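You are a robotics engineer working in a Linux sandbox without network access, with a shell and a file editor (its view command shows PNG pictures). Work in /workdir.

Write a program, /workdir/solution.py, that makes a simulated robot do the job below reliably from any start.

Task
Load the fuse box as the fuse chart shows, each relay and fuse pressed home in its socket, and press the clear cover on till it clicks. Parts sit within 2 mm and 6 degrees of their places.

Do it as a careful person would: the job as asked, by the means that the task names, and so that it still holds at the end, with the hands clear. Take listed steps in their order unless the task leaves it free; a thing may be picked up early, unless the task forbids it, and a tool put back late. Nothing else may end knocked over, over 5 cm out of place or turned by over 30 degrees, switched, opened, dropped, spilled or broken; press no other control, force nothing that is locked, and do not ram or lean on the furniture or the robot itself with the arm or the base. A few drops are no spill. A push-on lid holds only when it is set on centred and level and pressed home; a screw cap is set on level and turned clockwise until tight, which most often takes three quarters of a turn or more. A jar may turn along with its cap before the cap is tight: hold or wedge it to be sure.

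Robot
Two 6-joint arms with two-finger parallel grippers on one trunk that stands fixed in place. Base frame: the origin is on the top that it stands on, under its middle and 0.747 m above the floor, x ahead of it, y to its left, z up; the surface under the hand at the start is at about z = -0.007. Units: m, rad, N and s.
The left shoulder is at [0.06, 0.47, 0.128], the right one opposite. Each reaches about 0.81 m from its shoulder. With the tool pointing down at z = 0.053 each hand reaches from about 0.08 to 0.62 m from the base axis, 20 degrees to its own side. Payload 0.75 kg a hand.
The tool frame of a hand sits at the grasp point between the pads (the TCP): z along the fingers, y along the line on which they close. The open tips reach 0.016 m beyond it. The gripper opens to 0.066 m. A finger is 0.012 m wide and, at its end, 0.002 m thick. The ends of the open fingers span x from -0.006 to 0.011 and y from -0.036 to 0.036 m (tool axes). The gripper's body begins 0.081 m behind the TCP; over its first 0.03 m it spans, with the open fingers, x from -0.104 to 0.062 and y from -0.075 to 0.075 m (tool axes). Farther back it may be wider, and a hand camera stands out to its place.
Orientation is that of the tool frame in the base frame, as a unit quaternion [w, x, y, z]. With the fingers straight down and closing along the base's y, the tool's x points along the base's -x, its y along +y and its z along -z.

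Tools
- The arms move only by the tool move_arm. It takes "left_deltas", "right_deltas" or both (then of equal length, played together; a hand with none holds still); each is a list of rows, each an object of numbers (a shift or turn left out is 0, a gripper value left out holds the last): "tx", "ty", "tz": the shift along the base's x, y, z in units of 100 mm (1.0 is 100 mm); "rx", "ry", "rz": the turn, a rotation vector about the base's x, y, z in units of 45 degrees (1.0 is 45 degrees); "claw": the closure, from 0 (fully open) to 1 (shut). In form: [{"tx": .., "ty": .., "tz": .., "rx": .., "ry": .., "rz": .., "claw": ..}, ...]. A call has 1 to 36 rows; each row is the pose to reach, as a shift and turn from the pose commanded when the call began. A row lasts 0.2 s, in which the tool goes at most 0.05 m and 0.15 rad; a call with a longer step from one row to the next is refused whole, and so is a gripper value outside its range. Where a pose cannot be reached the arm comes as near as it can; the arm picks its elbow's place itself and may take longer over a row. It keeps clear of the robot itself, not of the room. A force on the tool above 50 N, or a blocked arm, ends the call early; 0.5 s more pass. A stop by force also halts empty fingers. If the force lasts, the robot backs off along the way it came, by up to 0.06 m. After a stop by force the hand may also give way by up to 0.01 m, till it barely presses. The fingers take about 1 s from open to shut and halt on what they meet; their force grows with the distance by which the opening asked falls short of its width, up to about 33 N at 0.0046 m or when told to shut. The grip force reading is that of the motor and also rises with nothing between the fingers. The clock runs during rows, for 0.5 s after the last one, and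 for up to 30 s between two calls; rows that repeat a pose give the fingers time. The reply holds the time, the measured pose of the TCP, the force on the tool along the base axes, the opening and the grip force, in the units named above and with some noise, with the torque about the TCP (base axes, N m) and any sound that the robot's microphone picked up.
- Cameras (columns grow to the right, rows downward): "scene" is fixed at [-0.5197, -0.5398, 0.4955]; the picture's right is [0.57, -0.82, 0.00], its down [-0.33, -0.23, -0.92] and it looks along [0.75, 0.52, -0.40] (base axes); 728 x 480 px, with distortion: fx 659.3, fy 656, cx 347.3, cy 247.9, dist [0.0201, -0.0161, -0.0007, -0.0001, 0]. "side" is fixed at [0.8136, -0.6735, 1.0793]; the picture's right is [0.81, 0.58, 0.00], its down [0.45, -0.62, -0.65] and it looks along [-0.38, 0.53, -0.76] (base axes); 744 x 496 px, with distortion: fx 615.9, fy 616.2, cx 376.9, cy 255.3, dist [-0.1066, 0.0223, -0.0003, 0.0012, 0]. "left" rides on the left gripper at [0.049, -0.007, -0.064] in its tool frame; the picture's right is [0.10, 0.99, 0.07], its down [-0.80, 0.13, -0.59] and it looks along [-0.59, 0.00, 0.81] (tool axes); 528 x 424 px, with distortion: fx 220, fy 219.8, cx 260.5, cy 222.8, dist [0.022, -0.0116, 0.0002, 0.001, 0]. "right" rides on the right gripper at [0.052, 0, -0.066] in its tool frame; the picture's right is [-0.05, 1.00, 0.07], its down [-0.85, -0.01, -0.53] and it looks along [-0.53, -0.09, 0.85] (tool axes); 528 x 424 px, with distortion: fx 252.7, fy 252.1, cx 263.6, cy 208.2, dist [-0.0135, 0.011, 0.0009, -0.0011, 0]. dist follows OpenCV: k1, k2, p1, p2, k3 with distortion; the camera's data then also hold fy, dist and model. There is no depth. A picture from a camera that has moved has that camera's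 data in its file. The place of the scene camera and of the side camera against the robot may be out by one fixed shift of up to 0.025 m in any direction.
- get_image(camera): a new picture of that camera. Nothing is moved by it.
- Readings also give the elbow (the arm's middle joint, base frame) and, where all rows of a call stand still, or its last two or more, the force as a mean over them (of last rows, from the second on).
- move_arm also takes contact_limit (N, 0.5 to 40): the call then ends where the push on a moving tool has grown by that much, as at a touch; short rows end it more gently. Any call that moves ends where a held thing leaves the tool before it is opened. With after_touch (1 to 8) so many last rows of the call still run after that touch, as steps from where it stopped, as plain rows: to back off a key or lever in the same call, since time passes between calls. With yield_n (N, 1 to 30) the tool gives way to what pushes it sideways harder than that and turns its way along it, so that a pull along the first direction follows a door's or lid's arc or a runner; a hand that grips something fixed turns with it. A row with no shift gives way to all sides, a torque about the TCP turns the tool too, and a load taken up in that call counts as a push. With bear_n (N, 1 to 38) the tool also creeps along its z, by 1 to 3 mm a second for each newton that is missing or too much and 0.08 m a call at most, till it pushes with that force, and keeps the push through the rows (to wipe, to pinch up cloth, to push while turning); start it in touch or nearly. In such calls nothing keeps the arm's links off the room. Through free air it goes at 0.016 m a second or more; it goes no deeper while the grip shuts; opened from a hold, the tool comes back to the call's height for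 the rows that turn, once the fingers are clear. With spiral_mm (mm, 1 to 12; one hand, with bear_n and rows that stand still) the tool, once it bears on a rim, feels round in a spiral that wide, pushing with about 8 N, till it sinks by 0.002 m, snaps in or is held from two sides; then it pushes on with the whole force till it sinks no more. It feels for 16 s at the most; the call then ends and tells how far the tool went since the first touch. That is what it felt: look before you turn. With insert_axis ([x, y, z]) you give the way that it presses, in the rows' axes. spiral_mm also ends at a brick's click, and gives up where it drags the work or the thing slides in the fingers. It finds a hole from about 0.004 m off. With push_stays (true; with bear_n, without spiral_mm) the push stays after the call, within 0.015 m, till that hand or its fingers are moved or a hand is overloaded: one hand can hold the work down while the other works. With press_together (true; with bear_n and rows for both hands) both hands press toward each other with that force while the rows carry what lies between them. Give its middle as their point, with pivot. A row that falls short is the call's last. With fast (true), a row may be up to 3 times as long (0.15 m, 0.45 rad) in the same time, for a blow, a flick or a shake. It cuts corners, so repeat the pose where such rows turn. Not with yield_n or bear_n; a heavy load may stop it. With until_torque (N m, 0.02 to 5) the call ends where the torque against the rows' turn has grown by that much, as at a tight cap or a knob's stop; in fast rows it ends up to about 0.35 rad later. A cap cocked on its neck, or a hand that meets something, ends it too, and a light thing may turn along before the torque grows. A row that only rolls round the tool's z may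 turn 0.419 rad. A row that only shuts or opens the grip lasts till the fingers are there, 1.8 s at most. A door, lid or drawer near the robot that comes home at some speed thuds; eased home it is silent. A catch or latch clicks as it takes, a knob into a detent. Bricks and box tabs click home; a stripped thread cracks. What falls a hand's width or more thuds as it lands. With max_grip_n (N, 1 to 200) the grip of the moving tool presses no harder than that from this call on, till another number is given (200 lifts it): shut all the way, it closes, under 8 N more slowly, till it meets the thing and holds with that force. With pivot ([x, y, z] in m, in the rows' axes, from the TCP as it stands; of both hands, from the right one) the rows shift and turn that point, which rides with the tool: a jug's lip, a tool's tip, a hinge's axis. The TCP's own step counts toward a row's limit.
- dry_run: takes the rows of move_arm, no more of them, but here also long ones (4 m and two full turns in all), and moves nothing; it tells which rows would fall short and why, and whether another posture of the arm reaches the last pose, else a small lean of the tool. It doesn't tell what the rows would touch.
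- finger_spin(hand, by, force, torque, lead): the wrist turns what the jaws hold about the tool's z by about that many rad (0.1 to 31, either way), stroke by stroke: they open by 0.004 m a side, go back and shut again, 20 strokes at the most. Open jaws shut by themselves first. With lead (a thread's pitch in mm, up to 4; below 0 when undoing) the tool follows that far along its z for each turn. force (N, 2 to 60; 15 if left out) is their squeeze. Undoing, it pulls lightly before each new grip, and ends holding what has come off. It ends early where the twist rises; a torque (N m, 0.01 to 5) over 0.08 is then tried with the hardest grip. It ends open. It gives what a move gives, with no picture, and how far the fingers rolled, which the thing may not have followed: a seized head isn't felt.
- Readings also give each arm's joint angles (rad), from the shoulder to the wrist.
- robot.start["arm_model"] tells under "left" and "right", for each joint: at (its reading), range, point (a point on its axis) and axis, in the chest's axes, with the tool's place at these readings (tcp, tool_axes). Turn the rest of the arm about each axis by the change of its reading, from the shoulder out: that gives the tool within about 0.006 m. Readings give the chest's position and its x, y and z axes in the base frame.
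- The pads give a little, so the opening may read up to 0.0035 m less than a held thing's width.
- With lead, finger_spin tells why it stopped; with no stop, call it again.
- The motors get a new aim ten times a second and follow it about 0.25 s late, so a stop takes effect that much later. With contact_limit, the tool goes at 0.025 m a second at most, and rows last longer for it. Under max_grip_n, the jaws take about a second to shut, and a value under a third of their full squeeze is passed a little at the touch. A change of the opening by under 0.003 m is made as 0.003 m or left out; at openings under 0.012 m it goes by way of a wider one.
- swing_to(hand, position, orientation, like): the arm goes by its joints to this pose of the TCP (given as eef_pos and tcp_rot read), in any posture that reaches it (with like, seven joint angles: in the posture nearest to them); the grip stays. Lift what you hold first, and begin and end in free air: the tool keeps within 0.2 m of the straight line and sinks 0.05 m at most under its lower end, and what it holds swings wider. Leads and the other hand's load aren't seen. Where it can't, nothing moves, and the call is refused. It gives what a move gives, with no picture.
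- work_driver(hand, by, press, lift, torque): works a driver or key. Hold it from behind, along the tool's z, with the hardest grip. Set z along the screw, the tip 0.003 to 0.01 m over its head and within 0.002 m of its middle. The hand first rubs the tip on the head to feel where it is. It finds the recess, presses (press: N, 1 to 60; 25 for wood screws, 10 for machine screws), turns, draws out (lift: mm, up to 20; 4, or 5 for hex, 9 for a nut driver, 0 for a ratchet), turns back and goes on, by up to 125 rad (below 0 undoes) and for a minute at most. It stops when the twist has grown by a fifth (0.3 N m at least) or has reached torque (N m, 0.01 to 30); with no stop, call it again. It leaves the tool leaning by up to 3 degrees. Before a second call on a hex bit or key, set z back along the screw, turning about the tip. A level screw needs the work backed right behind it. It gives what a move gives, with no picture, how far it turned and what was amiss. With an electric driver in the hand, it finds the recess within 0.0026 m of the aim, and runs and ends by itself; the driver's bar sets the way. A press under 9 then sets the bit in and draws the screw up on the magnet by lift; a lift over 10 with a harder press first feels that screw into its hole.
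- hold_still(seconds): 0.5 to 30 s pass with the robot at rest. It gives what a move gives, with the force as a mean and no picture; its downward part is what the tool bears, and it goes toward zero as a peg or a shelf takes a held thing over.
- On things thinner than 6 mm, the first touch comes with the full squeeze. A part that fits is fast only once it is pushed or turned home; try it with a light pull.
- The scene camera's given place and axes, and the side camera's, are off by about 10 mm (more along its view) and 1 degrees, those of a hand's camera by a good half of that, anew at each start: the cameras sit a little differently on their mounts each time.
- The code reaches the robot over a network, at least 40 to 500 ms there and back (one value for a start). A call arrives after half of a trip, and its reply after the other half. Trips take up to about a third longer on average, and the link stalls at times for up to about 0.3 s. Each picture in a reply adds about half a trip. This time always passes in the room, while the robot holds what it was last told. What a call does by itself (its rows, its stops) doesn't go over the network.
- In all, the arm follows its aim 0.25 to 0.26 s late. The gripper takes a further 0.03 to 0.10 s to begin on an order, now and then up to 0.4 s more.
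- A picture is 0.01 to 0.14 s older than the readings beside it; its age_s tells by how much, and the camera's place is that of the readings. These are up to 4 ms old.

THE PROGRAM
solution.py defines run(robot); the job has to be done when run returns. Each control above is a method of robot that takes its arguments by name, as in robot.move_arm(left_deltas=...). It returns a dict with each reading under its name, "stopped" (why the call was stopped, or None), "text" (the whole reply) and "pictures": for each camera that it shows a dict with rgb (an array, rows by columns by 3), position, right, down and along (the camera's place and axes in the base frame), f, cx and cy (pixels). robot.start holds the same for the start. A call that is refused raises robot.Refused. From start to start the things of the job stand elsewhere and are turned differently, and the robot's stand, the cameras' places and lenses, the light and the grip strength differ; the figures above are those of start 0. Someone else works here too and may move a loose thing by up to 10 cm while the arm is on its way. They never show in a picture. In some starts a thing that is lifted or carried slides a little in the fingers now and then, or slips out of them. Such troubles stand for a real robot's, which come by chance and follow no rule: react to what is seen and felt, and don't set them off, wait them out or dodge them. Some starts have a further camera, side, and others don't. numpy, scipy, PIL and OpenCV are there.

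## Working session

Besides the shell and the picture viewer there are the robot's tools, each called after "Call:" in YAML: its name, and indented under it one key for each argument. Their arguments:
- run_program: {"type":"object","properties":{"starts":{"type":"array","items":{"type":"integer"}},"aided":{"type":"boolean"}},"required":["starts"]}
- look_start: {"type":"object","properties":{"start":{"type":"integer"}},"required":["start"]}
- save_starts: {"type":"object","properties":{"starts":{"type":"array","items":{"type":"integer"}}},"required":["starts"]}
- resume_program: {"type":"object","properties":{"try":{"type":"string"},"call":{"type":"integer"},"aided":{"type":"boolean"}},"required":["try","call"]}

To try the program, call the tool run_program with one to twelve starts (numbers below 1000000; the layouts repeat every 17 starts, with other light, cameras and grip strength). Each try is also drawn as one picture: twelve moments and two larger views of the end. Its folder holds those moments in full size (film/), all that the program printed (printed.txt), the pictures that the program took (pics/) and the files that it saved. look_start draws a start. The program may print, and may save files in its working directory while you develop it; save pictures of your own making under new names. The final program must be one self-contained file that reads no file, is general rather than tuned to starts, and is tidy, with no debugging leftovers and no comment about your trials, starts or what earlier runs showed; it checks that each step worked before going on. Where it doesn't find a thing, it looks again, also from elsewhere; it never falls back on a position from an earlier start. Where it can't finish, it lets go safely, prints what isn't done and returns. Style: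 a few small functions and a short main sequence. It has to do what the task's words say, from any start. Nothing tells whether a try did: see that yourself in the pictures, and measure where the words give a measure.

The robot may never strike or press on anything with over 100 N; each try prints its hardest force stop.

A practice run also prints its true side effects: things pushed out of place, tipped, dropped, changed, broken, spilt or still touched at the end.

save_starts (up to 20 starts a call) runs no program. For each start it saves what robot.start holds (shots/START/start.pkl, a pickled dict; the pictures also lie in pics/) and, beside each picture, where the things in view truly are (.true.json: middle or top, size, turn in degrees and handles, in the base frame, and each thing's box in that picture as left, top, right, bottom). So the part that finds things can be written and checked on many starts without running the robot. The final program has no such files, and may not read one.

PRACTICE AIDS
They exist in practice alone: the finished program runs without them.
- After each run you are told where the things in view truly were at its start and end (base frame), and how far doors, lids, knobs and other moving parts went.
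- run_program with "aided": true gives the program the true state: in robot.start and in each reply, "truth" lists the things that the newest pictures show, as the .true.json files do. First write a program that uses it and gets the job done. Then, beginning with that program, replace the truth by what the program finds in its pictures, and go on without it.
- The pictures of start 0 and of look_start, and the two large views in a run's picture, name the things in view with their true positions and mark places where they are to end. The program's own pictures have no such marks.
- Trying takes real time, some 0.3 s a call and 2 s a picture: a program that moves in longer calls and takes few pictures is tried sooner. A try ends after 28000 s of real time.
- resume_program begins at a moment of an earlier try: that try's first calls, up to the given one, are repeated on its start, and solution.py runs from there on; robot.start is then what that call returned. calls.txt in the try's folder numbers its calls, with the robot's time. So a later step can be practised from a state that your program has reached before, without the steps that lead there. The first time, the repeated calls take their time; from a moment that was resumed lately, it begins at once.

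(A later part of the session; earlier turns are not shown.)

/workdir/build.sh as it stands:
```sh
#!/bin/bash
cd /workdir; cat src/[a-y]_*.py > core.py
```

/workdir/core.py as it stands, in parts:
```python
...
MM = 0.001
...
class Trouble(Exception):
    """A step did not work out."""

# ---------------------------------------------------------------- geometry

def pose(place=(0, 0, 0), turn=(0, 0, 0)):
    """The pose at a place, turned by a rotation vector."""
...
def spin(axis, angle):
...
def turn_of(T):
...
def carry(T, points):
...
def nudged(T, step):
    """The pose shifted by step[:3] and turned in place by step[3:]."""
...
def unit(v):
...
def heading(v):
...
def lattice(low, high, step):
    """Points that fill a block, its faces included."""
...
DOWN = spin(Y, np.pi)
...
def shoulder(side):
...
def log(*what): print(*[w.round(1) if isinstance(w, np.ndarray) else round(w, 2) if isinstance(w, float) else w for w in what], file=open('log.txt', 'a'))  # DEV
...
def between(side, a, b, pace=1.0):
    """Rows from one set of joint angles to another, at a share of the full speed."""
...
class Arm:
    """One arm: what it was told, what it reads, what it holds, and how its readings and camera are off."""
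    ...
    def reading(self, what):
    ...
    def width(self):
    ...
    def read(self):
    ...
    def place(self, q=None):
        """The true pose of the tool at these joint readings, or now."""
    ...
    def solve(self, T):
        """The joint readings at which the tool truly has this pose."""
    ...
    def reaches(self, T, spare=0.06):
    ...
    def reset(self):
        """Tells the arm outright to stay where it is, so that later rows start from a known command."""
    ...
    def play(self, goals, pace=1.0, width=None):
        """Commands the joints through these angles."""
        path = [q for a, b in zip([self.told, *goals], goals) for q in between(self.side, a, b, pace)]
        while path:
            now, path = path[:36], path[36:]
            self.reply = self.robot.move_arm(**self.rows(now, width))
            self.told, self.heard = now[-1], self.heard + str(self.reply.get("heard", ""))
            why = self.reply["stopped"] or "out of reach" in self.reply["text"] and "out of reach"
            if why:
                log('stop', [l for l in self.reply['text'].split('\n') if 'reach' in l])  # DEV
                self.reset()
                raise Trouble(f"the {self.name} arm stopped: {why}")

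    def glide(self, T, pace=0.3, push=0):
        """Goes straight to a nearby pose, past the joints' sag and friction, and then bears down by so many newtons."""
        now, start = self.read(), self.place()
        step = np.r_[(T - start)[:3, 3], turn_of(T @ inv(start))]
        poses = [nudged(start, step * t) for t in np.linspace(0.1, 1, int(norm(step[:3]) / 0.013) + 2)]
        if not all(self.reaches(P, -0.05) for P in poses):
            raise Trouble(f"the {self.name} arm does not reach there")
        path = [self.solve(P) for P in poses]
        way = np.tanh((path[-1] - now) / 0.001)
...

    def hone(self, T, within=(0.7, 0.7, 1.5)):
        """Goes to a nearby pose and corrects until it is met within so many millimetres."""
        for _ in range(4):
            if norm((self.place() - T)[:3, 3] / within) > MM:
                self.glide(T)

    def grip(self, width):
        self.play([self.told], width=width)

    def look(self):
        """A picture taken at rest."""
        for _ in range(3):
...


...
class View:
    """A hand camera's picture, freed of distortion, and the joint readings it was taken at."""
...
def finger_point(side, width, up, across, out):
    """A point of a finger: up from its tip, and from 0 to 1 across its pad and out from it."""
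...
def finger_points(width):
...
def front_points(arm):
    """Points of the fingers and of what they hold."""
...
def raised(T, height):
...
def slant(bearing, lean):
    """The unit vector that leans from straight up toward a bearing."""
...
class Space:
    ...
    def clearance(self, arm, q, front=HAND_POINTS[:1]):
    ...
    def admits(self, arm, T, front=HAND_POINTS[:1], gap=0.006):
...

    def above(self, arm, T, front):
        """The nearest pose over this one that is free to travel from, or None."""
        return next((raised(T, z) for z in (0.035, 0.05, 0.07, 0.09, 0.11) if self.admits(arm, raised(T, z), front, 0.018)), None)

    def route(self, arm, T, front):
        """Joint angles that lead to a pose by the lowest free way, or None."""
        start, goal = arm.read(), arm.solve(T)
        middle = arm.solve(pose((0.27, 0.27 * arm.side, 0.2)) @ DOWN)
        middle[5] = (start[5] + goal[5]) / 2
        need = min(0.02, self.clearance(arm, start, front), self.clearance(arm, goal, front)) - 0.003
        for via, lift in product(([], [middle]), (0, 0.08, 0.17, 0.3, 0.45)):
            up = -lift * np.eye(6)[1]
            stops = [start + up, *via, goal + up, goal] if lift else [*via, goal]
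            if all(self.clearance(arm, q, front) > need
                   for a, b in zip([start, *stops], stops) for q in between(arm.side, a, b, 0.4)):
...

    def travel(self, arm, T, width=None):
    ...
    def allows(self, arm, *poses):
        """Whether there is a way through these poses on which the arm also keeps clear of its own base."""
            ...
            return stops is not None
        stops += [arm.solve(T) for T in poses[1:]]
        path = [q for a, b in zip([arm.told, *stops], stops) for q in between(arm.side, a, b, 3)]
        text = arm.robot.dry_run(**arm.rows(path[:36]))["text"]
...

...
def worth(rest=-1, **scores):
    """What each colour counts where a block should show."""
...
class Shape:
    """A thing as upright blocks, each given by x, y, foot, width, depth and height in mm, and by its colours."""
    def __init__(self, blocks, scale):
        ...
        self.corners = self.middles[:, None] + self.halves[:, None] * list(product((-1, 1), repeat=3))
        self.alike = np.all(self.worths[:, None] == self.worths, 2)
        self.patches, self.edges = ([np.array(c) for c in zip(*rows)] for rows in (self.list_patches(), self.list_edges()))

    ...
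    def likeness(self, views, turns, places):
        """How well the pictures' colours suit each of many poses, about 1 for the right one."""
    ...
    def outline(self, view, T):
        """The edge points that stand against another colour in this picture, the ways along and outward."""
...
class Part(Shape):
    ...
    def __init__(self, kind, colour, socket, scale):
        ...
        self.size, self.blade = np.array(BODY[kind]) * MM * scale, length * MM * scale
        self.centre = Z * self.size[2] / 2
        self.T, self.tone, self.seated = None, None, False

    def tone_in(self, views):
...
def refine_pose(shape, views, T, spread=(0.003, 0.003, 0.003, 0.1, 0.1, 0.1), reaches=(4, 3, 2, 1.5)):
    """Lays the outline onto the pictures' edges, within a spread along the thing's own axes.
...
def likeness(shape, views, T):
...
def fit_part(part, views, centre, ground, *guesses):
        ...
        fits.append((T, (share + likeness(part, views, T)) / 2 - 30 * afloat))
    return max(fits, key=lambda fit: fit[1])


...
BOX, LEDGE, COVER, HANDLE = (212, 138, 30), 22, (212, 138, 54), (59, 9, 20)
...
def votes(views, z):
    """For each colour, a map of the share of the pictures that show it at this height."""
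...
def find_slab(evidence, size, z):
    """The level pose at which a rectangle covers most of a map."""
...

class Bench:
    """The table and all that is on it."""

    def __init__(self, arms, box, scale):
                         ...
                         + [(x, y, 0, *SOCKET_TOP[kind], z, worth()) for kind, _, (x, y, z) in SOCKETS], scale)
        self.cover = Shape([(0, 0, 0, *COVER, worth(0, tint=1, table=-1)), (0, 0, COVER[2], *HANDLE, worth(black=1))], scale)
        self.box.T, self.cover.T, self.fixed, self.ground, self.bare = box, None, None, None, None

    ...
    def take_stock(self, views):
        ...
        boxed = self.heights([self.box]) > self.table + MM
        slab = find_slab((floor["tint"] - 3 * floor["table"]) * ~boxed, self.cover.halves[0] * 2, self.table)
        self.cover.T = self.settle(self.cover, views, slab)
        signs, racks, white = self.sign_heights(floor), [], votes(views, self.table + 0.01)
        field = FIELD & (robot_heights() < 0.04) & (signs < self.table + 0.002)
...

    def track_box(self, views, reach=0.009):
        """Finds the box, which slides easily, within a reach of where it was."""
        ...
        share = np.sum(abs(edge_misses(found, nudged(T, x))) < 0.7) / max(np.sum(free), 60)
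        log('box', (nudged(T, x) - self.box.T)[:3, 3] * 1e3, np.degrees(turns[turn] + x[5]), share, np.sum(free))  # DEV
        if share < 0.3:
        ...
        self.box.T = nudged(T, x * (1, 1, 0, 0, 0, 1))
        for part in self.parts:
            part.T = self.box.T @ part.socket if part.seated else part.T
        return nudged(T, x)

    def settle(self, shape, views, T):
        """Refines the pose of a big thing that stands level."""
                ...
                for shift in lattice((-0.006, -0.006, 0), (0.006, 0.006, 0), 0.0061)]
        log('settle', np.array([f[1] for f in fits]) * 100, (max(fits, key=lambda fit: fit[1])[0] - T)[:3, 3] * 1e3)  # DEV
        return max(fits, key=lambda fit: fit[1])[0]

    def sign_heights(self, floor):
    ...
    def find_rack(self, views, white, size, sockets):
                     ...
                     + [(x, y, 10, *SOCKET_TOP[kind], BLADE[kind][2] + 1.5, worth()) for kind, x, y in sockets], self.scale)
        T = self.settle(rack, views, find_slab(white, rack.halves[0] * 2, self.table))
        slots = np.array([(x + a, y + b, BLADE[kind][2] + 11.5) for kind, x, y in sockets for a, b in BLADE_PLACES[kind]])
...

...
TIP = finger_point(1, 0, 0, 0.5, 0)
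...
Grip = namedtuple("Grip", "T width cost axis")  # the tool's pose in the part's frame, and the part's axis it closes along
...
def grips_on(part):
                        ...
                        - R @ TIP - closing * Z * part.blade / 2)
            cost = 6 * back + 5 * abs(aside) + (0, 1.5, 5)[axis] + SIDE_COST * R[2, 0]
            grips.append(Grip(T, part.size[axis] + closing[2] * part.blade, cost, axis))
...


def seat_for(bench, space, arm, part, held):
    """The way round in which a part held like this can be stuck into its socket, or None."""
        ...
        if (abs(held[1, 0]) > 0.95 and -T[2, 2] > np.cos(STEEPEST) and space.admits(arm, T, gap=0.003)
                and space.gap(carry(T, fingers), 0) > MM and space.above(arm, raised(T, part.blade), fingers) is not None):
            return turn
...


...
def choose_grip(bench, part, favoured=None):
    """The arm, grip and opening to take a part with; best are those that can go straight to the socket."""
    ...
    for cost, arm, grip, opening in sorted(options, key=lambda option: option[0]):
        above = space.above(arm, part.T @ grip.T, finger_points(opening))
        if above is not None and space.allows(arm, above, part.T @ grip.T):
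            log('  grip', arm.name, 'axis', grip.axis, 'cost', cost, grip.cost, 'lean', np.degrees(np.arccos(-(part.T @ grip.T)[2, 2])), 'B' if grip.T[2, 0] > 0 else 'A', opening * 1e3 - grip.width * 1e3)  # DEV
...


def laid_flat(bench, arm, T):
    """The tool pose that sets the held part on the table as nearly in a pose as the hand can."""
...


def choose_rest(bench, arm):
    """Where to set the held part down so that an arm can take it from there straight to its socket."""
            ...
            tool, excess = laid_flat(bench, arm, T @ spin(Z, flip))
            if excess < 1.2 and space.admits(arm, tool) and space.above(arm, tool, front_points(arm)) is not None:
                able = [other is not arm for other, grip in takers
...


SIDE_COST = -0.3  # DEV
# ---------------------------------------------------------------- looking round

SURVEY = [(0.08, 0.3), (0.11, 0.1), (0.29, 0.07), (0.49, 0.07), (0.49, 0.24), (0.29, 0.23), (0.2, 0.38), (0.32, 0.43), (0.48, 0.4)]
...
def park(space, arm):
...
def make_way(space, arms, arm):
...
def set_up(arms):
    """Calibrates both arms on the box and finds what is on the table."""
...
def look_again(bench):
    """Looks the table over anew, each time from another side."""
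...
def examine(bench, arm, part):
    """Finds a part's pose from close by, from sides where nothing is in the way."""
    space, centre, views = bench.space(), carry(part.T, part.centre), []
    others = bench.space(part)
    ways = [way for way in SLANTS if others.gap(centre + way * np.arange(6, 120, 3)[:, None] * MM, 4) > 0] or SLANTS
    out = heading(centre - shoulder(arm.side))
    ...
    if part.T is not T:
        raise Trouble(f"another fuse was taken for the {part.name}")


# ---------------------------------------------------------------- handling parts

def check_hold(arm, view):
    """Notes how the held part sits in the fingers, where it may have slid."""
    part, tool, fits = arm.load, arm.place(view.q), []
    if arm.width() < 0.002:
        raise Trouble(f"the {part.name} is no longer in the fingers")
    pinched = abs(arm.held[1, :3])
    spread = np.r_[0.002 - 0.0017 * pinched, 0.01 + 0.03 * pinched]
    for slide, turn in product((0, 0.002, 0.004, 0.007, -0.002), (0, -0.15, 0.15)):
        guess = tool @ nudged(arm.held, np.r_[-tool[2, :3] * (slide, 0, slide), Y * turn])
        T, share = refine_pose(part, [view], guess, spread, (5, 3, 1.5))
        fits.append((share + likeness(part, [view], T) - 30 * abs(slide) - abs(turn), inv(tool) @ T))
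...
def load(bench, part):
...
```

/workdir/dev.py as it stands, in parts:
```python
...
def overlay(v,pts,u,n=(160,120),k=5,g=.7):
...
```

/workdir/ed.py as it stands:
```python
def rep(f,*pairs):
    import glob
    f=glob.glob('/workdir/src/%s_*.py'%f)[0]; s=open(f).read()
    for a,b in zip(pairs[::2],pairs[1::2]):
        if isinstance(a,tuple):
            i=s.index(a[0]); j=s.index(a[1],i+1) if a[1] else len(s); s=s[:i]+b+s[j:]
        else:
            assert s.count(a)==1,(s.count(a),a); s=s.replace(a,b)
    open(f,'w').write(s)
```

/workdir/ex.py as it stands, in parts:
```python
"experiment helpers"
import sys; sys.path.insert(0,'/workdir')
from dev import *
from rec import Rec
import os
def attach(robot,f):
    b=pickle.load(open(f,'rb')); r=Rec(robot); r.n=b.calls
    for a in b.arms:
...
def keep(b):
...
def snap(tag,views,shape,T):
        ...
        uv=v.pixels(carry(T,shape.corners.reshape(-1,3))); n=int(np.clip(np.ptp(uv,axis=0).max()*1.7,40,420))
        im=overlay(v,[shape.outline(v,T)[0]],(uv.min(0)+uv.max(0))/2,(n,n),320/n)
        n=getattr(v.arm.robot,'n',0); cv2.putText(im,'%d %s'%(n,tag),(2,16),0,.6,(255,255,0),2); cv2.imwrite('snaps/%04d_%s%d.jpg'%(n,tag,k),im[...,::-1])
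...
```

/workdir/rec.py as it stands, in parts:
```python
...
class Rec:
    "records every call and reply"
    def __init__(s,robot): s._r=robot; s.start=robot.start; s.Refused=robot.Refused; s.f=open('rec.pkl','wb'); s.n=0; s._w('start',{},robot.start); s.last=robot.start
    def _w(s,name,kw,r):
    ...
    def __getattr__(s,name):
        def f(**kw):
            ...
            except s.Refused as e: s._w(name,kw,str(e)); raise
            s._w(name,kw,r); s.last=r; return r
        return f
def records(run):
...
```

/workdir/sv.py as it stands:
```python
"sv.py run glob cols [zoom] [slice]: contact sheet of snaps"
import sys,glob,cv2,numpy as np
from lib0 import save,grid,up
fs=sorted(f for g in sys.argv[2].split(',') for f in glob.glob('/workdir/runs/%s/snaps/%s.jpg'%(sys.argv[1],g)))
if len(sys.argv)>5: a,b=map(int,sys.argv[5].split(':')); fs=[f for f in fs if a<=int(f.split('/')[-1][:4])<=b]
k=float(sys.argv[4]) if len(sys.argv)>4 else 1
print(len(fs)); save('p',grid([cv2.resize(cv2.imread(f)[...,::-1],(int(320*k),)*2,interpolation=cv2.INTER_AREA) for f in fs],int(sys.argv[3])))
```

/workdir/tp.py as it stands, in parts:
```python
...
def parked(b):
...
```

```bash
cd /workdir && export OMP_NUM_THREADS=1 && python - <<'E'
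from ed import rep
rep('b',('''            why = self.reply["stopped"] or''','''    def glide('''),'''            if self.reply["stopped"] or "out of reach" in self.reply["text"]:
                log('  STOP', self.reply["stopped"], [l for l in self.reply['text'].split('\\n') if 'reach' in l])  # DEV
                why = self.reply["stopped"] or norm((self.place() - self.place(self.told))[:3, 3]) > 0.025 and "out of reach"
                self.reset()
                if why:
                    raise Trouble(f"the {self.name} arm stopped: {why}")

''',
('''        for _ in range(4):
            if norm((self.place() - T)''','''    def grip('''),'''        points = np.zeros((1, 3)) if self.load is None else carry(self.held, self.load.corners[0])
        for _ in range(4):
            if norm(carry(self.place() - T, points) / within, axis=1).mean() > MM:
                self.glide(T)

''',
('''        """A picture taken at rest."""''','''

# ------'''),'''        return View(self, self.robot.get_image(camera=self.name)["pictures"][self.name])
''')
rep('d','''        need = min(0.02, self.clearance(arm, start, front), self.clearance(arm, goal, front)) - 0.003
''','''        need = np.clip(min(self.clearance(arm, q, front) for q in (start, goal)) - 0.003, 0.004, 0.017)
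''',
'''        stops += [arm.solve(T) for T in poses[1:]]
''','''        nearer = pose(0.008 * unit(shoulder(arm.side) * (1, 1, -1) - poses[-1][:3, 3])) @ poses[-1]
        stops += [arm.solve(T) for T in (*poses[1:], nearer)]
''')
rep('e','''        self.alike = np.all''','''        self.T, self.seated, self.home = None, False, False
        self.alike = np.all''',
'''        self.centre = Z * self.size[2] / 2
        self.T, self.tone, self.seated = None, None, False
''','''        self.centre, self.tone = Z * self.size[2] / 2, None
''')
rep('f','''class Bench:''','''class Cover(Shape):
    """The clear cover with its handle; its rim goes round the box's deck as a blade goes into a slot."""

    def __init__(self, scale):
        super().__init__([(0, 0, 0, *COVER, worth(0, tint=1)), (0, 0, COVER[2], *HANDLE, worth(black=1))], scale)
        self.name, self.socket, self.blade = "cover", pose(Z * LEDGE * MM * scale), (BOX[2] - LEDGE) * MM * scale
        self.centre, self.rest = self.middles[1], None


class Bench:''',
('''        self.cover = Shape(''','''        self.box.T, self.cover.T'''),'',
'''self.box.T, self.cover.T, self.fixed, self.ground, self.bare = box, None, None, None, None''','''self.box.T, self.cover, self.fixed, self.ground, self.bare = box, Cover(scale), None, None, None''',
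'''        slab = find_slab((floor["tint"] - 3 * floor["table"]) * ~boxed, self.cover.halves[0] * 2, self.table)
        self.cover.T = self.settle(self.cover, views, slab)
''','''        tinted = sum(level["tint"] - 3 * level["table"] for level in (floor, votes(views, self.table + 0.055)))
        self.cover.T = self.settle(self.cover, views, find_slab(tinted * ~boxed, self.cover.halves[0] * 2, self.table))[0]
''','''        return max(fits, key=lambda fit: fit[1])[0]
''','''        return max(fits, key=lambda fit: fit[1])
''','''find_slab(white, rack.halves[0] * 2, self.table))''','''find_slab(white, rack.halves[0] * 2, self.table))[0]''',
'''        log('settle', np.array([f[1] for f in fits]) * 100,''','''        log('settle', max(f[1] for f in fits),''',
'''        log('box',''','''        log('  box',''',
'''        for part in self.parts:
            part.T = self.box.T @ part.socket if part.seated else part.T
''','''        for thing in (*self.parts, self.cover):
            thing.T = self.box.T @ thing.socket if thing.seated else thing.T
''')
rep('g','''def laid_flat(''','''def choose_cover_grip(bench):
    """The arm and grip that carry the cover most upright, and the way round in which it goes on."""
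    cover, space = bench.cover, bench.space(bench.cover)
    halves = (np.eye(4), spin(Z, np.pi))
    for lean in np.radians(sorted(range(-40, 41, 5), key=abs)):
        options = []
        for arm, flip, turn in product(bench.arms, halves, halves):
            grip = pose(cover.centre - Z * (0.007 - 0.005 * abs(lean))) @ flip @ spin(Y, lean) @ DOWN @ pose(-TIP)
            ends = [cover.T @ grip, bench.box.T @ cover.socket @ turn @ grip]
            if all(space.admits(arm, T) and arm.reaches(raised(T, 0.09), 0.15) for T in ends):
                options.append((abs(arm.solve(ends[0]) - arm.solve(ends[1])).max(), arm, grip, turn))
        for _, arm, grip, turn in sorted(options, key=lambda option: option[0]):
            if space.allows(arm, raised(cover.T @ grip, 0.05), cover.T @ grip):
                log('  cover grip', arm.name, np.degrees(lean))  # DEV
                return arm, Grip(grip, 0.01 * bench.scale, 0, 1), turn
    raise Trouble("no arm reaches both the cover and the box")


def laid_flat(''','SIDE_COST * R[2, 0]','-0.4 * R[2, 0]','+ -0.4','- 0.4',('''

SIDE_COST = ''',None),'\n\n')
rep('h',('# ---------------------------------------------------------------- handling parts',None),'''def inspect(bench, things):
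    """Looks whether things that were put in stand in their places, and whether they are all the way down."""
    space, centre = bench.space(), np.mean([carry(thing.T, thing.middles[0]) for thing in things], 0)
    arm = min(bench.arms, key=lambda arm: norm(centre - shoulder(arm.side)))
    make_way(space, bench.arms, arm)
    views = [space.look(arm, centre, 0.2, slant(heading(-bench.box.T[:, 1]) + bearing, 0.7)) for bearing in (-0.6, 0.6, 3)]
    box = bench.track_box(views)
    for thing in things:
        fits = [refine_pose(thing, views, raised(box @ thing.socket, height), (3e-4, 3e-4, 0.002, 0.01, 0.01, 0.01), (3, 2, 1.5))
                for height in (0, thing.blade / 2)]
        T, share = max(fits, key=lambda fit: fit[1])
        log('  inspect', thing.name, share, likeness(thing, views, T), (inv(box @ thing.socket) @ T)[:3, 3] * 1e3)  # DEV
        thing.seated = likeness(thing, views, T) > (-0.3 if thing.home else 0.2)
        thing.home = thing.seated and (T - box @ thing.socket)[2, 3] < (0.002 if thing.home else MM)
        thing.T = thing.T if thing.seated else None


# ---------------------------------------------------------------- handling things

def check_hold(arm, view):
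    """Notes how the held thing sits in the fingers, if it has slid."""
    thing, tool, fits = arm.load, arm.place(view.q), []
    if arm.width() < 0.002:
        raise Trouble(f"the {thing.name} is no longer in the fingers")
    pinched = abs(arm.held[1, :3])
    spread = np.r_[0.002 - 0.0017 * pinched, 0.01 + 0.01 * pinched]
    for slide in lattice((-0.004, 0, 0), (0.004, 0, 0.006), 0.003) .tolist() + [(0, 0, 0)]:
        T, share = refine_pose(thing, [view], tool @ pose(slide) @ arm.held, spread, (4, 2.5, 1.5))
        moved = norm(carry(T - tool @ arm.held, thing.centre))
        fits.append((share + likeness(thing, [view], T) - 30 * moved, moved, inv(tool) @ T))
    sure, moved, held = max(fits, key=lambda fit: fit[0])
    D = inv(arm.held) @ held; log('  hold', sure / 2, carry(D - np.eye(4), thing.centre) * 1e3, np.degrees(turn_of(D)), 'SLID' * int(moved > 0.002), truly(arm, thing, tool @ arm.held)); snap('hold', [view], thing, tool @ held)  # DEV
    if moved > 0.002 or isinstance(thing, Cover):
        arm.held = held


def grasp(bench, thing, arm, grip, opening):
    """Comes down on a thing, pinches it and lifts it."""
    space, T = bench.space(thing), thing.T @ grip.T
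    make_way(bench.space(), bench.arms, arm)
    bench.space().travel(arm, space.above(arm, raised(T, 0.01), finger_points(opening)), opening)
    up = unit(Z - T[2, 1] * T[:3, 1])
    hover = pose(up * (carry(thing.T, thing.corners)[..., 2].max() + 0.003 - carry(T, TIP)[2]))
    arm.hone(hover @ T, (1, 1, 3))
    view = arm.look()
    now, share = refine_pose(thing, [view], thing.T, (0.0005,) * 3 + (0.01,) * 3, (5, 3, 2))
    log('  hover', share, likeness(thing, [view], now), (now - thing.T)[:3, 3] * 1e3, (arm.place() - hover @ T)[:3, 3] * 1e3); snap('hover', [view], thing, now)  # DEV
    if likeness(thing, [view], now) < -0.3:
        raise Trouble(f"the {thing.name} has moved")
    arm.hone(now @ grip.T, (1.2, 1.2, 0.8))
    log('  down', (arm.place() - now @ grip.T)[:3, 3] * 1e3, arm.reading('contact_force'))  # DEV
    arm.grip(0)
    held = inv(arm.place()) @ now
    arm.held = nudged(held, np.r_[-Y * held[1, 3], np.cross(held[:3, grip.axis], Y * np.sign(held[1, grip.axis]))])
    log('  width', (arm.width() - grip.width) * 1e3, float(arm.reading('gripper_force')))  # DEV
    if not -0.004 < arm.width() - grip.width < 0.002:
        arm.grip(opening)
        raise Trouble(f"the {thing.name} did not sit right in the fingers")
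    arm.load, thing.T = thing, None
    arm.glide(space.above(arm, arm.place(), front_points(arm)), 0.4)
    check_hold(arm, arm.look())


def let_go(arm, spare):
    arm.load.T, arm.load = arm.place() @ arm.held, None
    arm.grip(arm.width() + spare)


def set_down(bench, arm):
    space = bench.space()
    T = bench.cover.rest @ inv(arm.held) if arm.load is bench.cover else choose_rest(bench, arm)
    above = space.above(arm, T, front_points(arm))
    log('  rest', T[:3, 3] * 1e3)  # DEV
    space.travel(arm, above)
    arm.glide(raised(T, -MM))
    let_go(arm, 0.014)
    arm.glide(above, 0.5)


def bear_down(arm, T, rim):
    """Presses toward a pose harder and harder, unless the tool stays a rim's height over it; tells whether it sank."""
    arm.heard = ""
    for push in (0, 10, 25, 38):
        arm.glide(T, 0.2, push)
        sunk = (arm.place() - T)[2, 3] < rim
        log('  push', push, (arm.place() - T)[:3, 3] * 1e3, rim * 1e3, arm.reading('contact_force'), arm.heard)  # DEV
        if arm.clicked() or push and not sunk:
            break
    arm.glide(arm.place())
    return sunk or arm.clicked()


def insert(bench, arm, turn):
    """Sets the held thing into its place and presses till it clicks or goes no farther."""
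    thing, space = arm.load, bench.space()

    def tool_at(box, height):
        return raised(box @ thing.socket @ turn, height) @ inv(arm.held)

    above = space.above(arm, tool_at(bench.box.T, thing.blade), front_points(arm))
    space.travel(arm, above)
    views = [arm.look()]
    check_hold(arm, views[0])
    box = bench.track_box(views)
    for aside in np.array([(0, 0, 0), (0, 0, 0), (0, 1.3, 0), (0, -1.3, 0), (1.5, 0, 0), (-1.5, 0, 0)]) * MM:
        arm.glide(tool_at(box @ pose(aside), thing.blade + 0.006), 0.4)
        view = arm.look()
        check_hold(arm, view)
        box, views = bench.track_box([view, *views], 0.0045), []
        arm.hone(tool_at(box @ pose(aside), thing.blade + 0.003), (0.6, 0.6, 3))
        D = inv(box @ thing.socket @ turn) @ arm.place() @ arm.held; log('  over', D[:3, 3] * 1e3 - Z * thing.blade * 1e3, np.degrees(turn_of(D)), truly(arm, bench.box, box))  # DEV
        if bear_down(arm, tool_at(box @ pose(aside), 0.3 * thing.blade), 0.7 * thing.blade - 0.0012):
            thing.seated, thing.home = True, arm.clicked()
            let_go(arm, 0.005)
            return arm.glide(above, 0.4)
        snap('rim', [arm.look()], thing, arm.place() @ arm.held)  # DEV
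    raise Trouble(f"the {thing.name} did not go into its place")


def press(bench, thing):
    """Presses with the shut fingertips on a thing that stands in its place."""
    space, top = bench.space(), carry(bench.box.T @ thing.socket, Z * thing.corners[..., 2].max())
    for lean, roll, arm in product(np.radians((0, 15, 30, 45)), (0, np.pi), bench.arms):
        T = spin(np.cross(unit(top - shoulder(arm.side)), Z), lean) @ spin(Z, heading(thing.T[:, 0]) + roll) @ DOWN
        T = pose(top) @ T @ pose(-finger_point(1, 0, 0, 0.5 - 0.5 * np.clip(10 * T[2, 0], -1, 1), 0))
        if space.admits(arm, T) and arm.reaches(raised(T, 0.05), 0.15):
            make_way(space, bench.arms, arm)
            space.travel(arm, raised(T, 0.05), 0)
            arm.hone(raised(T, thing.blade / 2 + 0.005), (0.7, 0.7, 3))
            bear_down(arm, T, thing.blade + 0.003)
            thing.home = arm.clicked()
            return arm.glide(raised(T, 0.05), 0.4)
    raise Trouble(f"the {thing.name} cannot be reached to press on it")


def back_off(bench):
    """Raises hands that are low, and sets down what they still hold."""
    for arm in bench.arms:
        if arm.width() < 0.002:
            arm.load = None
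        space = bench.space()
        if space.clearance(arm, arm.read(), front_points(arm)) < 0.012:
            arm.glide(space.above(arm, arm.place(), front_points(arm)))
        if arm.load is not None:
            set_down(bench, arm)


# ---------------------------------------------------------------- the job

def load_part(bench, part):
    """Takes a part to its socket, or to a free spot if it needs another grip first."""
    if any(other.T is None for other in bench.parts if other.looks == part.looks):
        return look_again(bench)
    arm = choose_grip(bench, part)[0]
    examine(bench, arm, part)
    arm, grip, opening = choose_grip(bench, part, arm)
    grasp(bench, part, arm, grip, opening)
    turn = seat_for(bench, bench.space(), arm, part, arm.held)
    if turn is None:
        set_down(bench, arm)
    else:
        insert(bench, arm, turn)


def load_cover(bench, cover):
    if cover.T is None:
        return look_again(bench)
    examine_cover(bench, choose_cover_grip(bench)[0])
    arm, grip, turn = choose_cover_grip(bench)
    grasp(bench, cover, arm, grip, 0.03)
    insert(bench, arm, turn)


def bring_home(bench, thing, load):
    """Works at a thing until it has clicked home or is seen to be down."""
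    for _ in range(12):
        if thing.home:
            return
        try:
            log(thing.name, bench.arms[0].robot.time, 'call', bench.arms[0].robot.n)  # DEV
            back_off(bench)
            (press if thing.seated else load)(bench, thing)
            if thing.seated and not thing.home:
                inspect(bench, [thing])
        except (Trouble, bench.arms[0].robot.Refused) as trouble:
            log('  TROUBLE', trouble)  # DEV
    raise Trouble(f"the {thing.name} could not be brought home")


def finish(bench):
    """Lets go of what is held and takes both hands away."""
    with suppress(Trouble):
        back_off(bench)
    for arm in bench.arms:
        with suppress(Trouble):
            park(bench.space(), arm)


def snap(*what): pass  # DEV
def truly(*what): return ''  # DEV
''',
'''    space, centre, views = bench.space(), carry(part.T, part.centre), []
''','''    space, centre, views = bench.space(), carry(part.T, part.centre), []
    make_way(space, bench.arms, arm)
''',
'''        raise Trouble(f"another fuse was taken for the {part.name}")

''','''        raise Trouble(f"another fuse was taken for the {part.name}")


def examine_cover(bench, arm):
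    cover, space = bench.cover, bench.space()
    make_way(space, bench.arms, arm)
    out = heading(cover.T[:3, 3] - shoulder(arm.side))
    views = [space.look(arm, cover.T[:3, 3], 0.3, slant(out + bearing, 0.3), roll) for bearing, roll in ((1.6, -1), (3.1, 0), (-1.6, 1))]
    T, share = bench.settle(cover, views, cover.T)
    snap('examine', views, cover, T)  # DEV
    cover.T = cover.rest = T if share > 0.4 else None
    if cover.T is None:
        raise Trouble("the cover is not where it was seen")

''')
rep('h','''lattice((-0.004, 0, 0), (0.004, 0, 0.006), 0.003) .tolist() + [(0, 0, 0)]''','''np.array(list(product((-4, -2, 0, 2, 4), [0], (0, 2.5, 5)))) * MM''')
rep('b','''    def look(self):''','''    def clicked(self):
        return "snap" in self.heard or "click" in self.heard

    def look(self):''')
rep('d',('''    def above(self''','''    def route('''),'''    def above(self, arm, T, front):
        """The nearest pose over this one that is free to travel from, or else the highest that the arm reaches."""
        poses = [raised(T, z) for z in (0.035, 0.05, 0.07, 0.09, 0.11) if arm.reaches(raised(T, z))] or [T]
        return next((P for P in poses if self.admits(arm, P, front, 0.018)), poses[-1])

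    def opens_upward(self, arm, T, front):
        return self.admits(arm, self.above(arm, T, front), front, 0.018)

''')
rep('g','space.above(arm, raised(T, part.blade), fingers) is not None','space.opens_upward(arm, raised(T, part.blade), fingers)',
'''        above = space.above(arm, part.T @ grip.T, finger_points(opening))
        if above is not None and space.allows(arm, above, part.T @ grip.T):''','''        T, fingers = part.T @ grip.T, finger_points(opening)
        if space.opens_upward(arm, raised(T, 0.01), fingers) and space.allows(arm, space.above(arm, T, fingers), T):''',
'space.above(arm, tool, front_points(arm)) is not None','space.opens_upward(arm, tool, front_points(arm))')
s=open('rec.py').read()
s=s.replace("s.last=robot.start","s.last=robot.start; s.time=robot.start.get('time'); s.truth=robot.start.get('truth'); s.G=None").replace("s.last=r; return r","s.last=r; s.time=r.get('time',s.time); s.truth=r.get('truth',s.truth); return r")
open('rec.py','w').write(s)
s=open('ex.py').read()
s=s.replace("r.n=b.calls","r.n=b.calls; r.G=getattr(b,'G',None)")
s+='''
def true_box(r):
    t=[t for t in r.truth or [] if t['name']=='fuse box']
    return pose(t[0]['centre'][:2]+[t[0]['foot_top_z'][0]],Z*np.radians(t[0]['yaw'])) if t else None
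def anchor(b):
    r=b.arms[0].robot
    if true_box(r) is not None: b.G=r.G=b.box.T@inv(true_box(r))
def truly(arm,thing,T):
    r=arm.robot
    if getattr(r,'G',None) is None or not r.truth or isinstance(thing,Cover): return ''
    if not isinstance(thing,Part): return '| box %s'%((inv(T)@r.G@true_box(r))[:3,3]*1e3).round().astype(int) if true_box(r) is not None else ''
    c=Z*(thing.size[2]-thing.blade)/2; t=min(r.truth,key=lambda t:norm(carry(inv(T)@r.G,np.array(t['centre']))-c)); d=carry(inv(T)@r.G,np.array(t['centre']))-c
    return '| true %s tilt %d/%d'%((d*1e3).round().astype(int),t['tilt'],np.degrees(np.arccos(T[2,2]))+.5) if norm(d)<.025 else '| none'
core.truly=truly
def full(robot,resume=None):
    if resume: b,r=attach(robot,resume)
    else:
        r=Rec(robot); b=set_up([Arm(r,h) for h in ('left','right')]); anchor(b); keep(b)
    try:
        for p in b.parts:
            if not p.home:
                try: bring_home(b,p,load_part)
                except Trouble as t: print(t)
                keep(b)
        inspect(b,[p for p in b.parts if p.seated]); keep(b)
        bring_home(b,b.cover,load_cover); inspect(b,[b.cover])
    except Trouble as t: print(t)
    finish(b); keep(b); print('not home:',[p.name for p in (*b.parts,b.cover) if not p.home])
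'''
open('ex.py','w').write(s)
open('solution.py','w').write('''import sys; sys.path.insert(0,'/workdir')
from ex import *
def run(robot):
    r=Rec(robot); b=set_up([Arm(r,h) for h in ('left','right')]); anchor(b); keep(b)
    bring_home(b,b.cover,load_cover); inspect(b,[b.cover]); finish(b); keep(b)
''')
E
./build.sh; python -m pyflakes core.py 2>&1 | head; python tp.py 2; python - <<'E'
import sys; sys.argv=['']
from tp import *
core.log=print
for st in (1,2,5,6,7,8,9,11,12,15):
    b=pickle.load(open('/tmp/b%d.pkl'%st,'rb')); T=b.cover.T; b.cover=Cover(b.scale); b.cover.T=T; parked(b); choose_cover_grip(b)
E
df -h /workdir /tmp | tail -2; du -sh runs
```

```text
python3.13: No module named pyflakes
2 9 lB0(-0.3,0.0)! lB0(-0.4,0.0)>lB0(-0.3,0.0)! lA0(0.3,0.0)! lB0(1.0,0.0)! lB0(-0.4,0.0)>lB0(-0.3,0.0)! lB0(-0.4,0.0)>lB0(-0.3,0.0)! lB0(-0.3,0.0)! lB0(-0.4,0.0)>lB0(-0.3,0.0)! lB0(-0.3,0.0)! lB0(-0.3,0.0)! lA0(0.3,0.0)! rB0(-0.3,0.6)! rB0(-0.4,0.0)>rB0(-0.3,0.0)! lB0(-0.3,0.0)! lB0(-0.4,0.0)>rA0(0.3,0.0)! rB0(2.1,0.0)>rB0(-0.3,0.0)!
  cover grip right 0.0
  cover grip right -5.0
  cover grip left 0.0
  cover grip right 0.0
  cover grip right -5.0
  cover grip right 5.0
  cover grip right 10.0
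  cover grip right -5.0
  cover grip right 14.999999999999998
  cover grip right 0.0
/dev/vda        252G  3.1G   79G   4% /
/dev/vda        252G  3.1G   79G   4% /
1.1G	runs
```

Call:
run_program:
  starts: [3,10]
  aided: true

```text
start 3: the program ran to its end; ended at 217 s after 123 calls; force stops 0; side effects: none; picture: runs/017_start3/film.png
truly, at the start (base frame, m): fuse box middle [0.278, -0.058, 0.013], turned -86.0 degrees; power relay middle [0.305, 0.104, 0.005], turned -29.0 degrees; micro relay middle [0.167, 0.145, 0.0], turned 92.0 degrees; power relay middle [0.229, 0.355, 0.003], turned 75.0 degrees; micro relay middle [0.42, 0.133, 0.0], turned -102.0 degrees; power relay middle [0.17, 0.1, 0.003], turned 148.0 degrees; large blade fuse middle [0.045, 0.273, -0.004], turned 60.0 degrees; large blade fuse middle [0.392, 0.198, -0.004], turned 83.0 degrees; large blade fuse middle [0.223, 0.092, -0.004], turned 43.0 degrees; large blade fuse middle [0.335, 0.416, -0.004], turned 161.0 degrees; large blade fuse middle [0.158, 0.017, -0.004], turned -41.0 degrees; small blade fuse middle [0.456, -0.124, -0.005], turned 99.0 degrees; small blade fuse middle [0.153, -0.191, -0.005], turned -168.0 degrees; small blade fuse middle [0.373, 0.033, -0.005], turned 66.0 degrees; small blade fuse middle [0.405, -0.143, -0.005], turned 1.0 degrees; small blade fuse middle [0.173, -0.064, -0.005], turned 86.0 degrees
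truly, at the end (base frame, m): fuse box middle [0.275, -0.057, 0.013], turned -85.0 degrees; power relay middle [0.305, 0.104, 0.005], turned -29.0 degrees; micro relay middle [0.167, 0.145, 0.0], turned 92.0 degrees; power relay middle [0.229, 0.355, 0.003], turned 75.0 degrees; micro relay middle [0.42, 0.133, 0.0], turned -102.0 degrees; power relay middle [0.17, 0.1, 0.003], turned 148.0 degrees; large blade fuse middle [0.045, 0.273, -0.004], turned 60.0 degrees; large blade fuse middle [0.392, 0.198, -0.004], turned 83.0 degrees; large blade fuse middle [0.223, 0.092, -0.004], turned 43.0 degrees; large blade fuse middle [0.335, 0.416, -0.004], turned 161.0 degrees; large blade fuse middle [0.158, 0.017, -0.004], turned -41.0 degrees; small blade fuse middle [0.456, -0.124, -0.005], turned 99.0 degrees; small blade fuse middle [0.153, -0.191, -0.005], turned -168.0 degrees; small blade fuse middle [0.373, 0.033, -0.005], turned 66.0 degrees; small blade fuse middle [0.405, -0.143, -0.005], turned 1.0 degrees; small blade fuse middle [0.173, -0.064, -0.005], turned 86.0 degrees
calibration rms 0.2 23
roll [ 0.3 -0.1 -0.8] 3.1
roll [ 0.9  0.  -0.3] 2.1

start 10: the program crashed; ended at 4 s after 3 calls; force stops 0; side effects: none; picture: runs/017_start10/film.png
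truly, at the start (base frame, m): fuse box middle [0.382, 0.027, 0.02], turned -11.0 degrees; power relay middle [0.461, 0.348, 0.009], turned 102.0 degrees; micro relay middle [0.247, 0.267, 0.016], turned 81.0 degrees; power relay middle [0.317, 0.347, 0.019], turned 163.0 degrees; micro relay middle [0.193, 0.106, 0.006], turned 13.0 degrees; power relay middle [0.186, 0.064, 0.009], turned 82.0 degrees; large blade fuse middle [0.182, 0.316, 0.003], turned 94.0 degrees; large blade fuse middle [0.273, 0.4, 0.013], turned 81.0 degrees; large blade fuse middle [0.261, -0.091, 0.003], turned 88.0 degrees; large blade fuse middle [0.366, 0.362, 0.013], turned 164.0 degrees; large blade fuse middle [0.302, 0.458, 0.003], turned -137.0 degrees; small blade fuse middle [0.111, -0.262, 0.011], turned 161.0 degrees; small blade fuse middle [0.237, -0.34, 0.001], turned 81.0 degrees; small blade fuse middle [0.281, -0.375, 0.001], turned -84.0 degrees; small blade fuse middle [0.198, -0.011, 0.001], turned -138.0 degrees; small blade fuse middle [0.283, -0.187, 0.001], turned 33.0 degrees
truly, at the end (base frame, m): fuse box middle [0.382, 0.027, 0.02], turned -11.0 degrees; power relay middle [0.461, 0.348, 0.009], turned 102.0 degrees; micro relay middle [0.247, 0.267, 0.016], turned 81.0 degrees; power relay middle [0.317, 0.347, 0.019], turned 163.0 degrees; micro relay middle [0.193, 0.106, 0.006], turned 13.0 degrees; power relay middle [0.186, 0.064, 0.009], turned 82.0 degrees; large blade fuse middle [0.182, 0.316, 0.003], turned 94.0 degrees; large blade fuse middle [0.273, 0.4, 0.013], turned 81.0 degrees; large blade fuse middle [0.261, -0.091, 0.003], turned 88.0 degrees; large blade fuse middle [0.366, 0.362, 0.013], turned 164.0 degrees; large blade fuse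 middle [0.302, 0.458, 0.003], turned -137.0 degrees; small blade fuse middle [0.111, -0.262, 0.011], turned 161.0 degrees; small blade fuse middle [0.237, -0.34, 0.001], turned 81.0 degrees; small blade fuse middle [0.281, -0.375, 0.001], turned -84.0 degrees; small blade fuse middle [0.198, -0.011, 0.001], turned -138.0 degrees; small blade fuse middle [0.283, -0.187, 0.001], turned 33.0 degrees
Traceback (most recent call last):
  File "solution.py", line 4, in run
    r=Rec(robot); b=set_up([Arm(r,h) for h in ('left','right')]); anchor(b); keep(b)
                    ~~~~~~^^^^^^^^^^^^^^^^^^^^^^^^^^^^^^^^^^^^^^
  File "/workdir/core.py", line 1156, in set_up
    views[arm] = survey(space, arm)
                 ~~~~~~^^^^^^^^^^^^
  File "/workdir/core.py", line 1138, in survey
    return [space.look(arm, np.array([x, y * arm.side, 0]), 0.27, wish) for x, y in SURVEY]
            ~~~~~~~~~~^^^^^^^^^^^^^^^^^^^^^^^^^^^^^^^^^^^^^^^^^^^^^^^^^
  File "/workdir/core.py", line 559, in look
    raise Trouble("no free place to look from")
core.Trouble: no free place to look from
```

```bash
cd /workdir && for s in 3 10; do echo == $s; grep -v spare runs/017_start$s/log.txt | cut -c1-160 | head -60; done
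```

```text
== 3
  box [ 1.4 -0.2  0.1] 2.32 0.83 2553
settle 0.61 [-2.7 -3.1  0.1]
settle 0.62 [-1.8 -1.3 -0.1]
settle 0.61 [-1.5 -4.1  0.2]
cover 116.2 call 82
  cover grip right 0.0
settle 0.6 [0.7 0.4 0.3]
  cover grip right 0.0
  hover 0.61 0.38 [ 0.  -0.1  0.2] [ 0.3  0.2 -1.9]
  down [-0.1  0.6 -0.1] [0.9 2.5 6.3]
  width 1.41 33.2
  hold 0.38 [ 1.3 -0.1 -4.9] [ 0.2 -0.7 -0.6] SLID 
  hold 0.43 [ 3.9 -0.3 -0.6] [ 0.3  0.9 -0.1] SLID 
  box [ 0.1  0.  -0.1] -0.08 0.58 412
  hold 0.42 [ 1.1 -0.  -0.1] [ 0.1  0.3 -0.1]  
  box [-0.  -0.  -0.2] 0.04 0.52 783
  over [0.8 0.4 2. ] [0.2 0.1 0.1] | box [0 0 0]
  push 0 [ 0.  -0.3  0.6] 4.06 [0.3 0.4 4.4] 
  push 10 [ 1.1 -0.2 -3. ] 4.06 [ 0.3 -0.4  7.7] 
  push 25 [ 0.5 -1.3 -3.2] 4.06 [ 0.4 -0.4  8.6] 
  push 38 [-0.4 -1.4 -3. ] 4.06 [ 3.8  6.1 20.5] 
  box [-3.6  2.1  0.5] 0.69 0.63 1920
  inspect cover 0.48 0.26 [0.  0.4 0.5]
  box [0.3 0.  0.1] -0.1 0.62 1916
  inspect cover 0.51 0.24 [0.2 0.  0.6]
== 10grep: runs/017_start10/log.txt: No such file or directory
```

```bash
cd /workdir && export OMP_NUM_THREADS=1 && python - <<'E'
from ed import rep
rep('d','''        start, goal = arm.read(), arm.solve(T)
''','''        low = self.clearance(arm, arm.read(), front) < 0.01
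        start, goal = arm.solve(self.above(arm, arm.place(), front)) if low else arm.read(), arm.solve(T)
''','''                return stops
''','''                return [start] * int(low) + stops
''')
rep('h',('def bear_down','def insert'),'''def bear_down(arm, T):
    """Lowers the tool through a pose and presses harder and harder, unless it stays up there; tells whether it sank."""
    arm.heard, depth = "", 0.003
    for push in (0, 10, 22, 32, 40):
        arm.glide(raised(T, -depth - 0.002), 0.2, push)
        depth = (T - arm.place())[2, 3]
        log('  push', push, (arm.place() - T)[:3, 3] * 1e3, arm.reading('contact_force'), arm.heard)  # DEV
        if arm.clicked() or push and depth < 0.0012 or norm(arm.reading("contact_force")) > 38:
            break
    arm.glide(arm.place())
    return depth > 0.0012 or arm.clicked()


''','tool_at(box @ pose(aside), 0.3 * thing.blade), 0.7 * thing.blade - 0.0012)','tool_at(box @ pose(aside), thing.blade))',
'bear_down(arm, T, thing.blade + 0.003)','bear_down(arm, raised(T, thing.blade / 2 + 0.004))')
rep('g','0.01 * bench.scale','0.012 * bench.scale')
rep('f','(59, 9, 20)','(59, 10, 20)')
E
./build.sh; sed -n 1,5p runs/017_start10/calls.txt | cut -c1-200; python - <<'E'
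from dev import *
for n,(name,kw,r) in enumerate(records('017_start10')): print(name,r['left_eef_pos'],r['right_eef_pos'])
E
python sv.py 017_start3 '*' 4 1; cat > solution.py <<'E'
import sys; sys.path.insert(0,'/workdir')
from ex import *
def run(robot):
    b,r=attach(robot,'/workdir/runs/017_start3/s82.pkl')
    bring_home(b,b.cover,load_cover); finish(b); keep(b)
E
```

```text
1 0.8 s swing_to
2 1.7 s swing_to
3 3.9 s move_arm
start [0.3727, 0.6545, 0.2078] [0.2878, -0.2054, 0.2924]
swing_to [0.3724, 0.6543, 0.2078] [0.2878, -0.2054, 0.2924]
swing_to [0.3724, 0.6543, 0.2078] [0.2877, -0.2055, 0.2924]
move_arm [0.3724, 0.6542, 0.2078] [0.2698, -0.4706, 0.2013]
7
```

View /workdir/v/p.png

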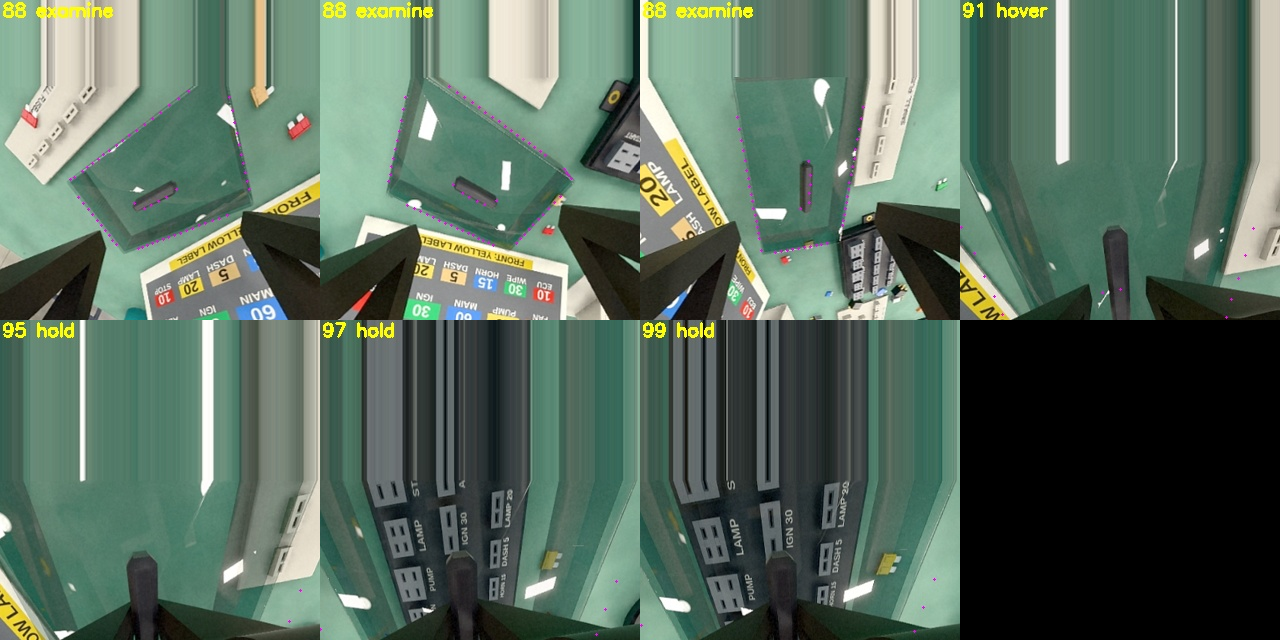

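```bash
cd /workdir && export OMP_NUM_THREADS=1 && python - <<'E'
from ed import rep
rep('d','''        need = np.clip(min(self.clearance(arm, q, front) for q in (start, goal)) - 0.003, 0.004, 0.017)
''','''        need = np.clip(self.clearance(arm, goal, front), 0.007, 0.02)
''',('''            if all(self.clearance(arm, q, front) > need''','''                return [start]'''),'''            path = [start] + [q for a, b in zip([start, *stops], stops) for q in between(arm.side, a, b, 0.4)]
            gaps = np.minimum([self.clearance(arm, q, front) for q in path], need)
            if np.all(gaps > np.maximum.accumulate(gaps) - 0.003):
''')
s=open('ex.py').read()
s=s.replace("        im=overlay(v,[shape.outline(v,T)[0]],(uv.min(0)+uv.max(0))/2,(n,n),320/n)","        u=(uv.min(0)+uv.max(0))/2\n        if n==420: n,u=528,np.array([264,212])\n        im=overlay(v,[shape.outline(v,T)[0]],u,(n,n),max(1,320/n))")
open('ex.py','w').write(s)
E
./build.sh; python tp.py 8
```

```text
8 12 lB0(-0.3,0.0)! lA2(5.0,0.0)>rB0(-0.3,0.0)! lB0(-0.4,0.0)>lB0(-0.3,0.0)! lB0(-0.3,0.0)! lB0(-0.3,0.0)! lB0(-0.3,0.0)! lB0(-0.3,0.0)! lB0(-0.3,0.0)! lB0(-0.3,0.0)! rB0(-0.4,0.0)>rB0(-0.3,0.0)! lB0(1.1,3.8)! rB0(-0.4,0.0)>rB0(-0.3,0.0)! lA0(4.4,3.5)>rB0(-0.3,0.0)! rB0(-0.4,0.0)>rB0(-0.3,0.0)! rB0(-0.3,0.0)! rB0(-0.3,0.0)!
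```

Call:
resume_program:
  try: "017_start3"
  call: 82
  aided: true

```text
start 3: the program ran to its end; ended at 171 s after 32 calls; force stops 0; side effects: none; picture: runs/018_start3/film.png
truly, at the start (base frame, m): fuse box middle [0.278, -0.058, 0.013], turned -86.0 degrees; power relay middle [0.305, 0.104, 0.005], turned -29.0 degrees; micro relay middle [0.167, 0.145, 0.0], turned 92.0 degrees; power relay middle [0.229, 0.355, 0.003], turned 75.0 degrees; micro relay middle [0.42, 0.133, 0.0], turned -102.0 degrees; power relay middle [0.17, 0.1, 0.003], turned 148.0 degrees; large blade fuse middle [0.045, 0.273, -0.004], turned 60.0 degrees; large blade fuse middle [0.392, 0.198, -0.004], turned 83.0 degrees; large blade fuse middle [0.223, 0.092, -0.004], turned 43.0 degrees; large blade fuse middle [0.335, 0.416, -0.004], turned 161.0 degrees; large blade fuse middle [0.158, 0.017, -0.004], turned -41.0 degrees; small blade fuse middle [0.456, -0.124, -0.005], turned 99.0 degrees; small blade fuse middle [0.153, -0.191, -0.005], turned -168.0 degrees; small blade fuse middle [0.373, 0.033, -0.005], turned 66.0 degrees; small blade fuse middle [0.405, -0.143, -0.005], turned 1.0 degrees; small blade fuse middle [0.173, -0.064, -0.005], turned 86.0 degrees
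truly, at the end (base frame, m): fuse box middle [0.28, -0.059, 0.013], turned -85.0 degrees; power relay middle [0.305, 0.104, 0.005], turned -29.0 degrees; micro relay middle [0.167, 0.145, 0.0], turned 92.0 degrees; power relay middle [0.229, 0.355, 0.003], turned 75.0 degrees; micro relay middle [0.42, 0.133, 0.0], turned -102.0 degrees; power relay middle [0.17, 0.1, 0.003], turned 148.0 degrees; large blade fuse middle [0.045, 0.273, -0.004], turned 60.0 degrees; large blade fuse middle [0.392, 0.198, -0.004], turned 83.0 degrees; large blade fuse middle [0.223, 0.092, -0.004], turned 43.0 degrees; large blade fuse middle [0.335, 0.416, -0.004], turned 161.0 degrees; large blade fuse middle [0.158, 0.017, -0.004], turned -41.0 degrees; small blade fuse middle [0.456, -0.124, -0.005], turned 99.0 degrees; small blade fuse middle [0.153, -0.191, -0.005], turned -168.0 degrees; small blade fuse middle [0.373, 0.033, -0.005], turned 66.0 degrees; small blade fuse middle [0.405, -0.143, -0.005], turned 1.0 degrees; small blade fuse middle [0.173, -0.064, -0.005], turned 86.0 degrees
```

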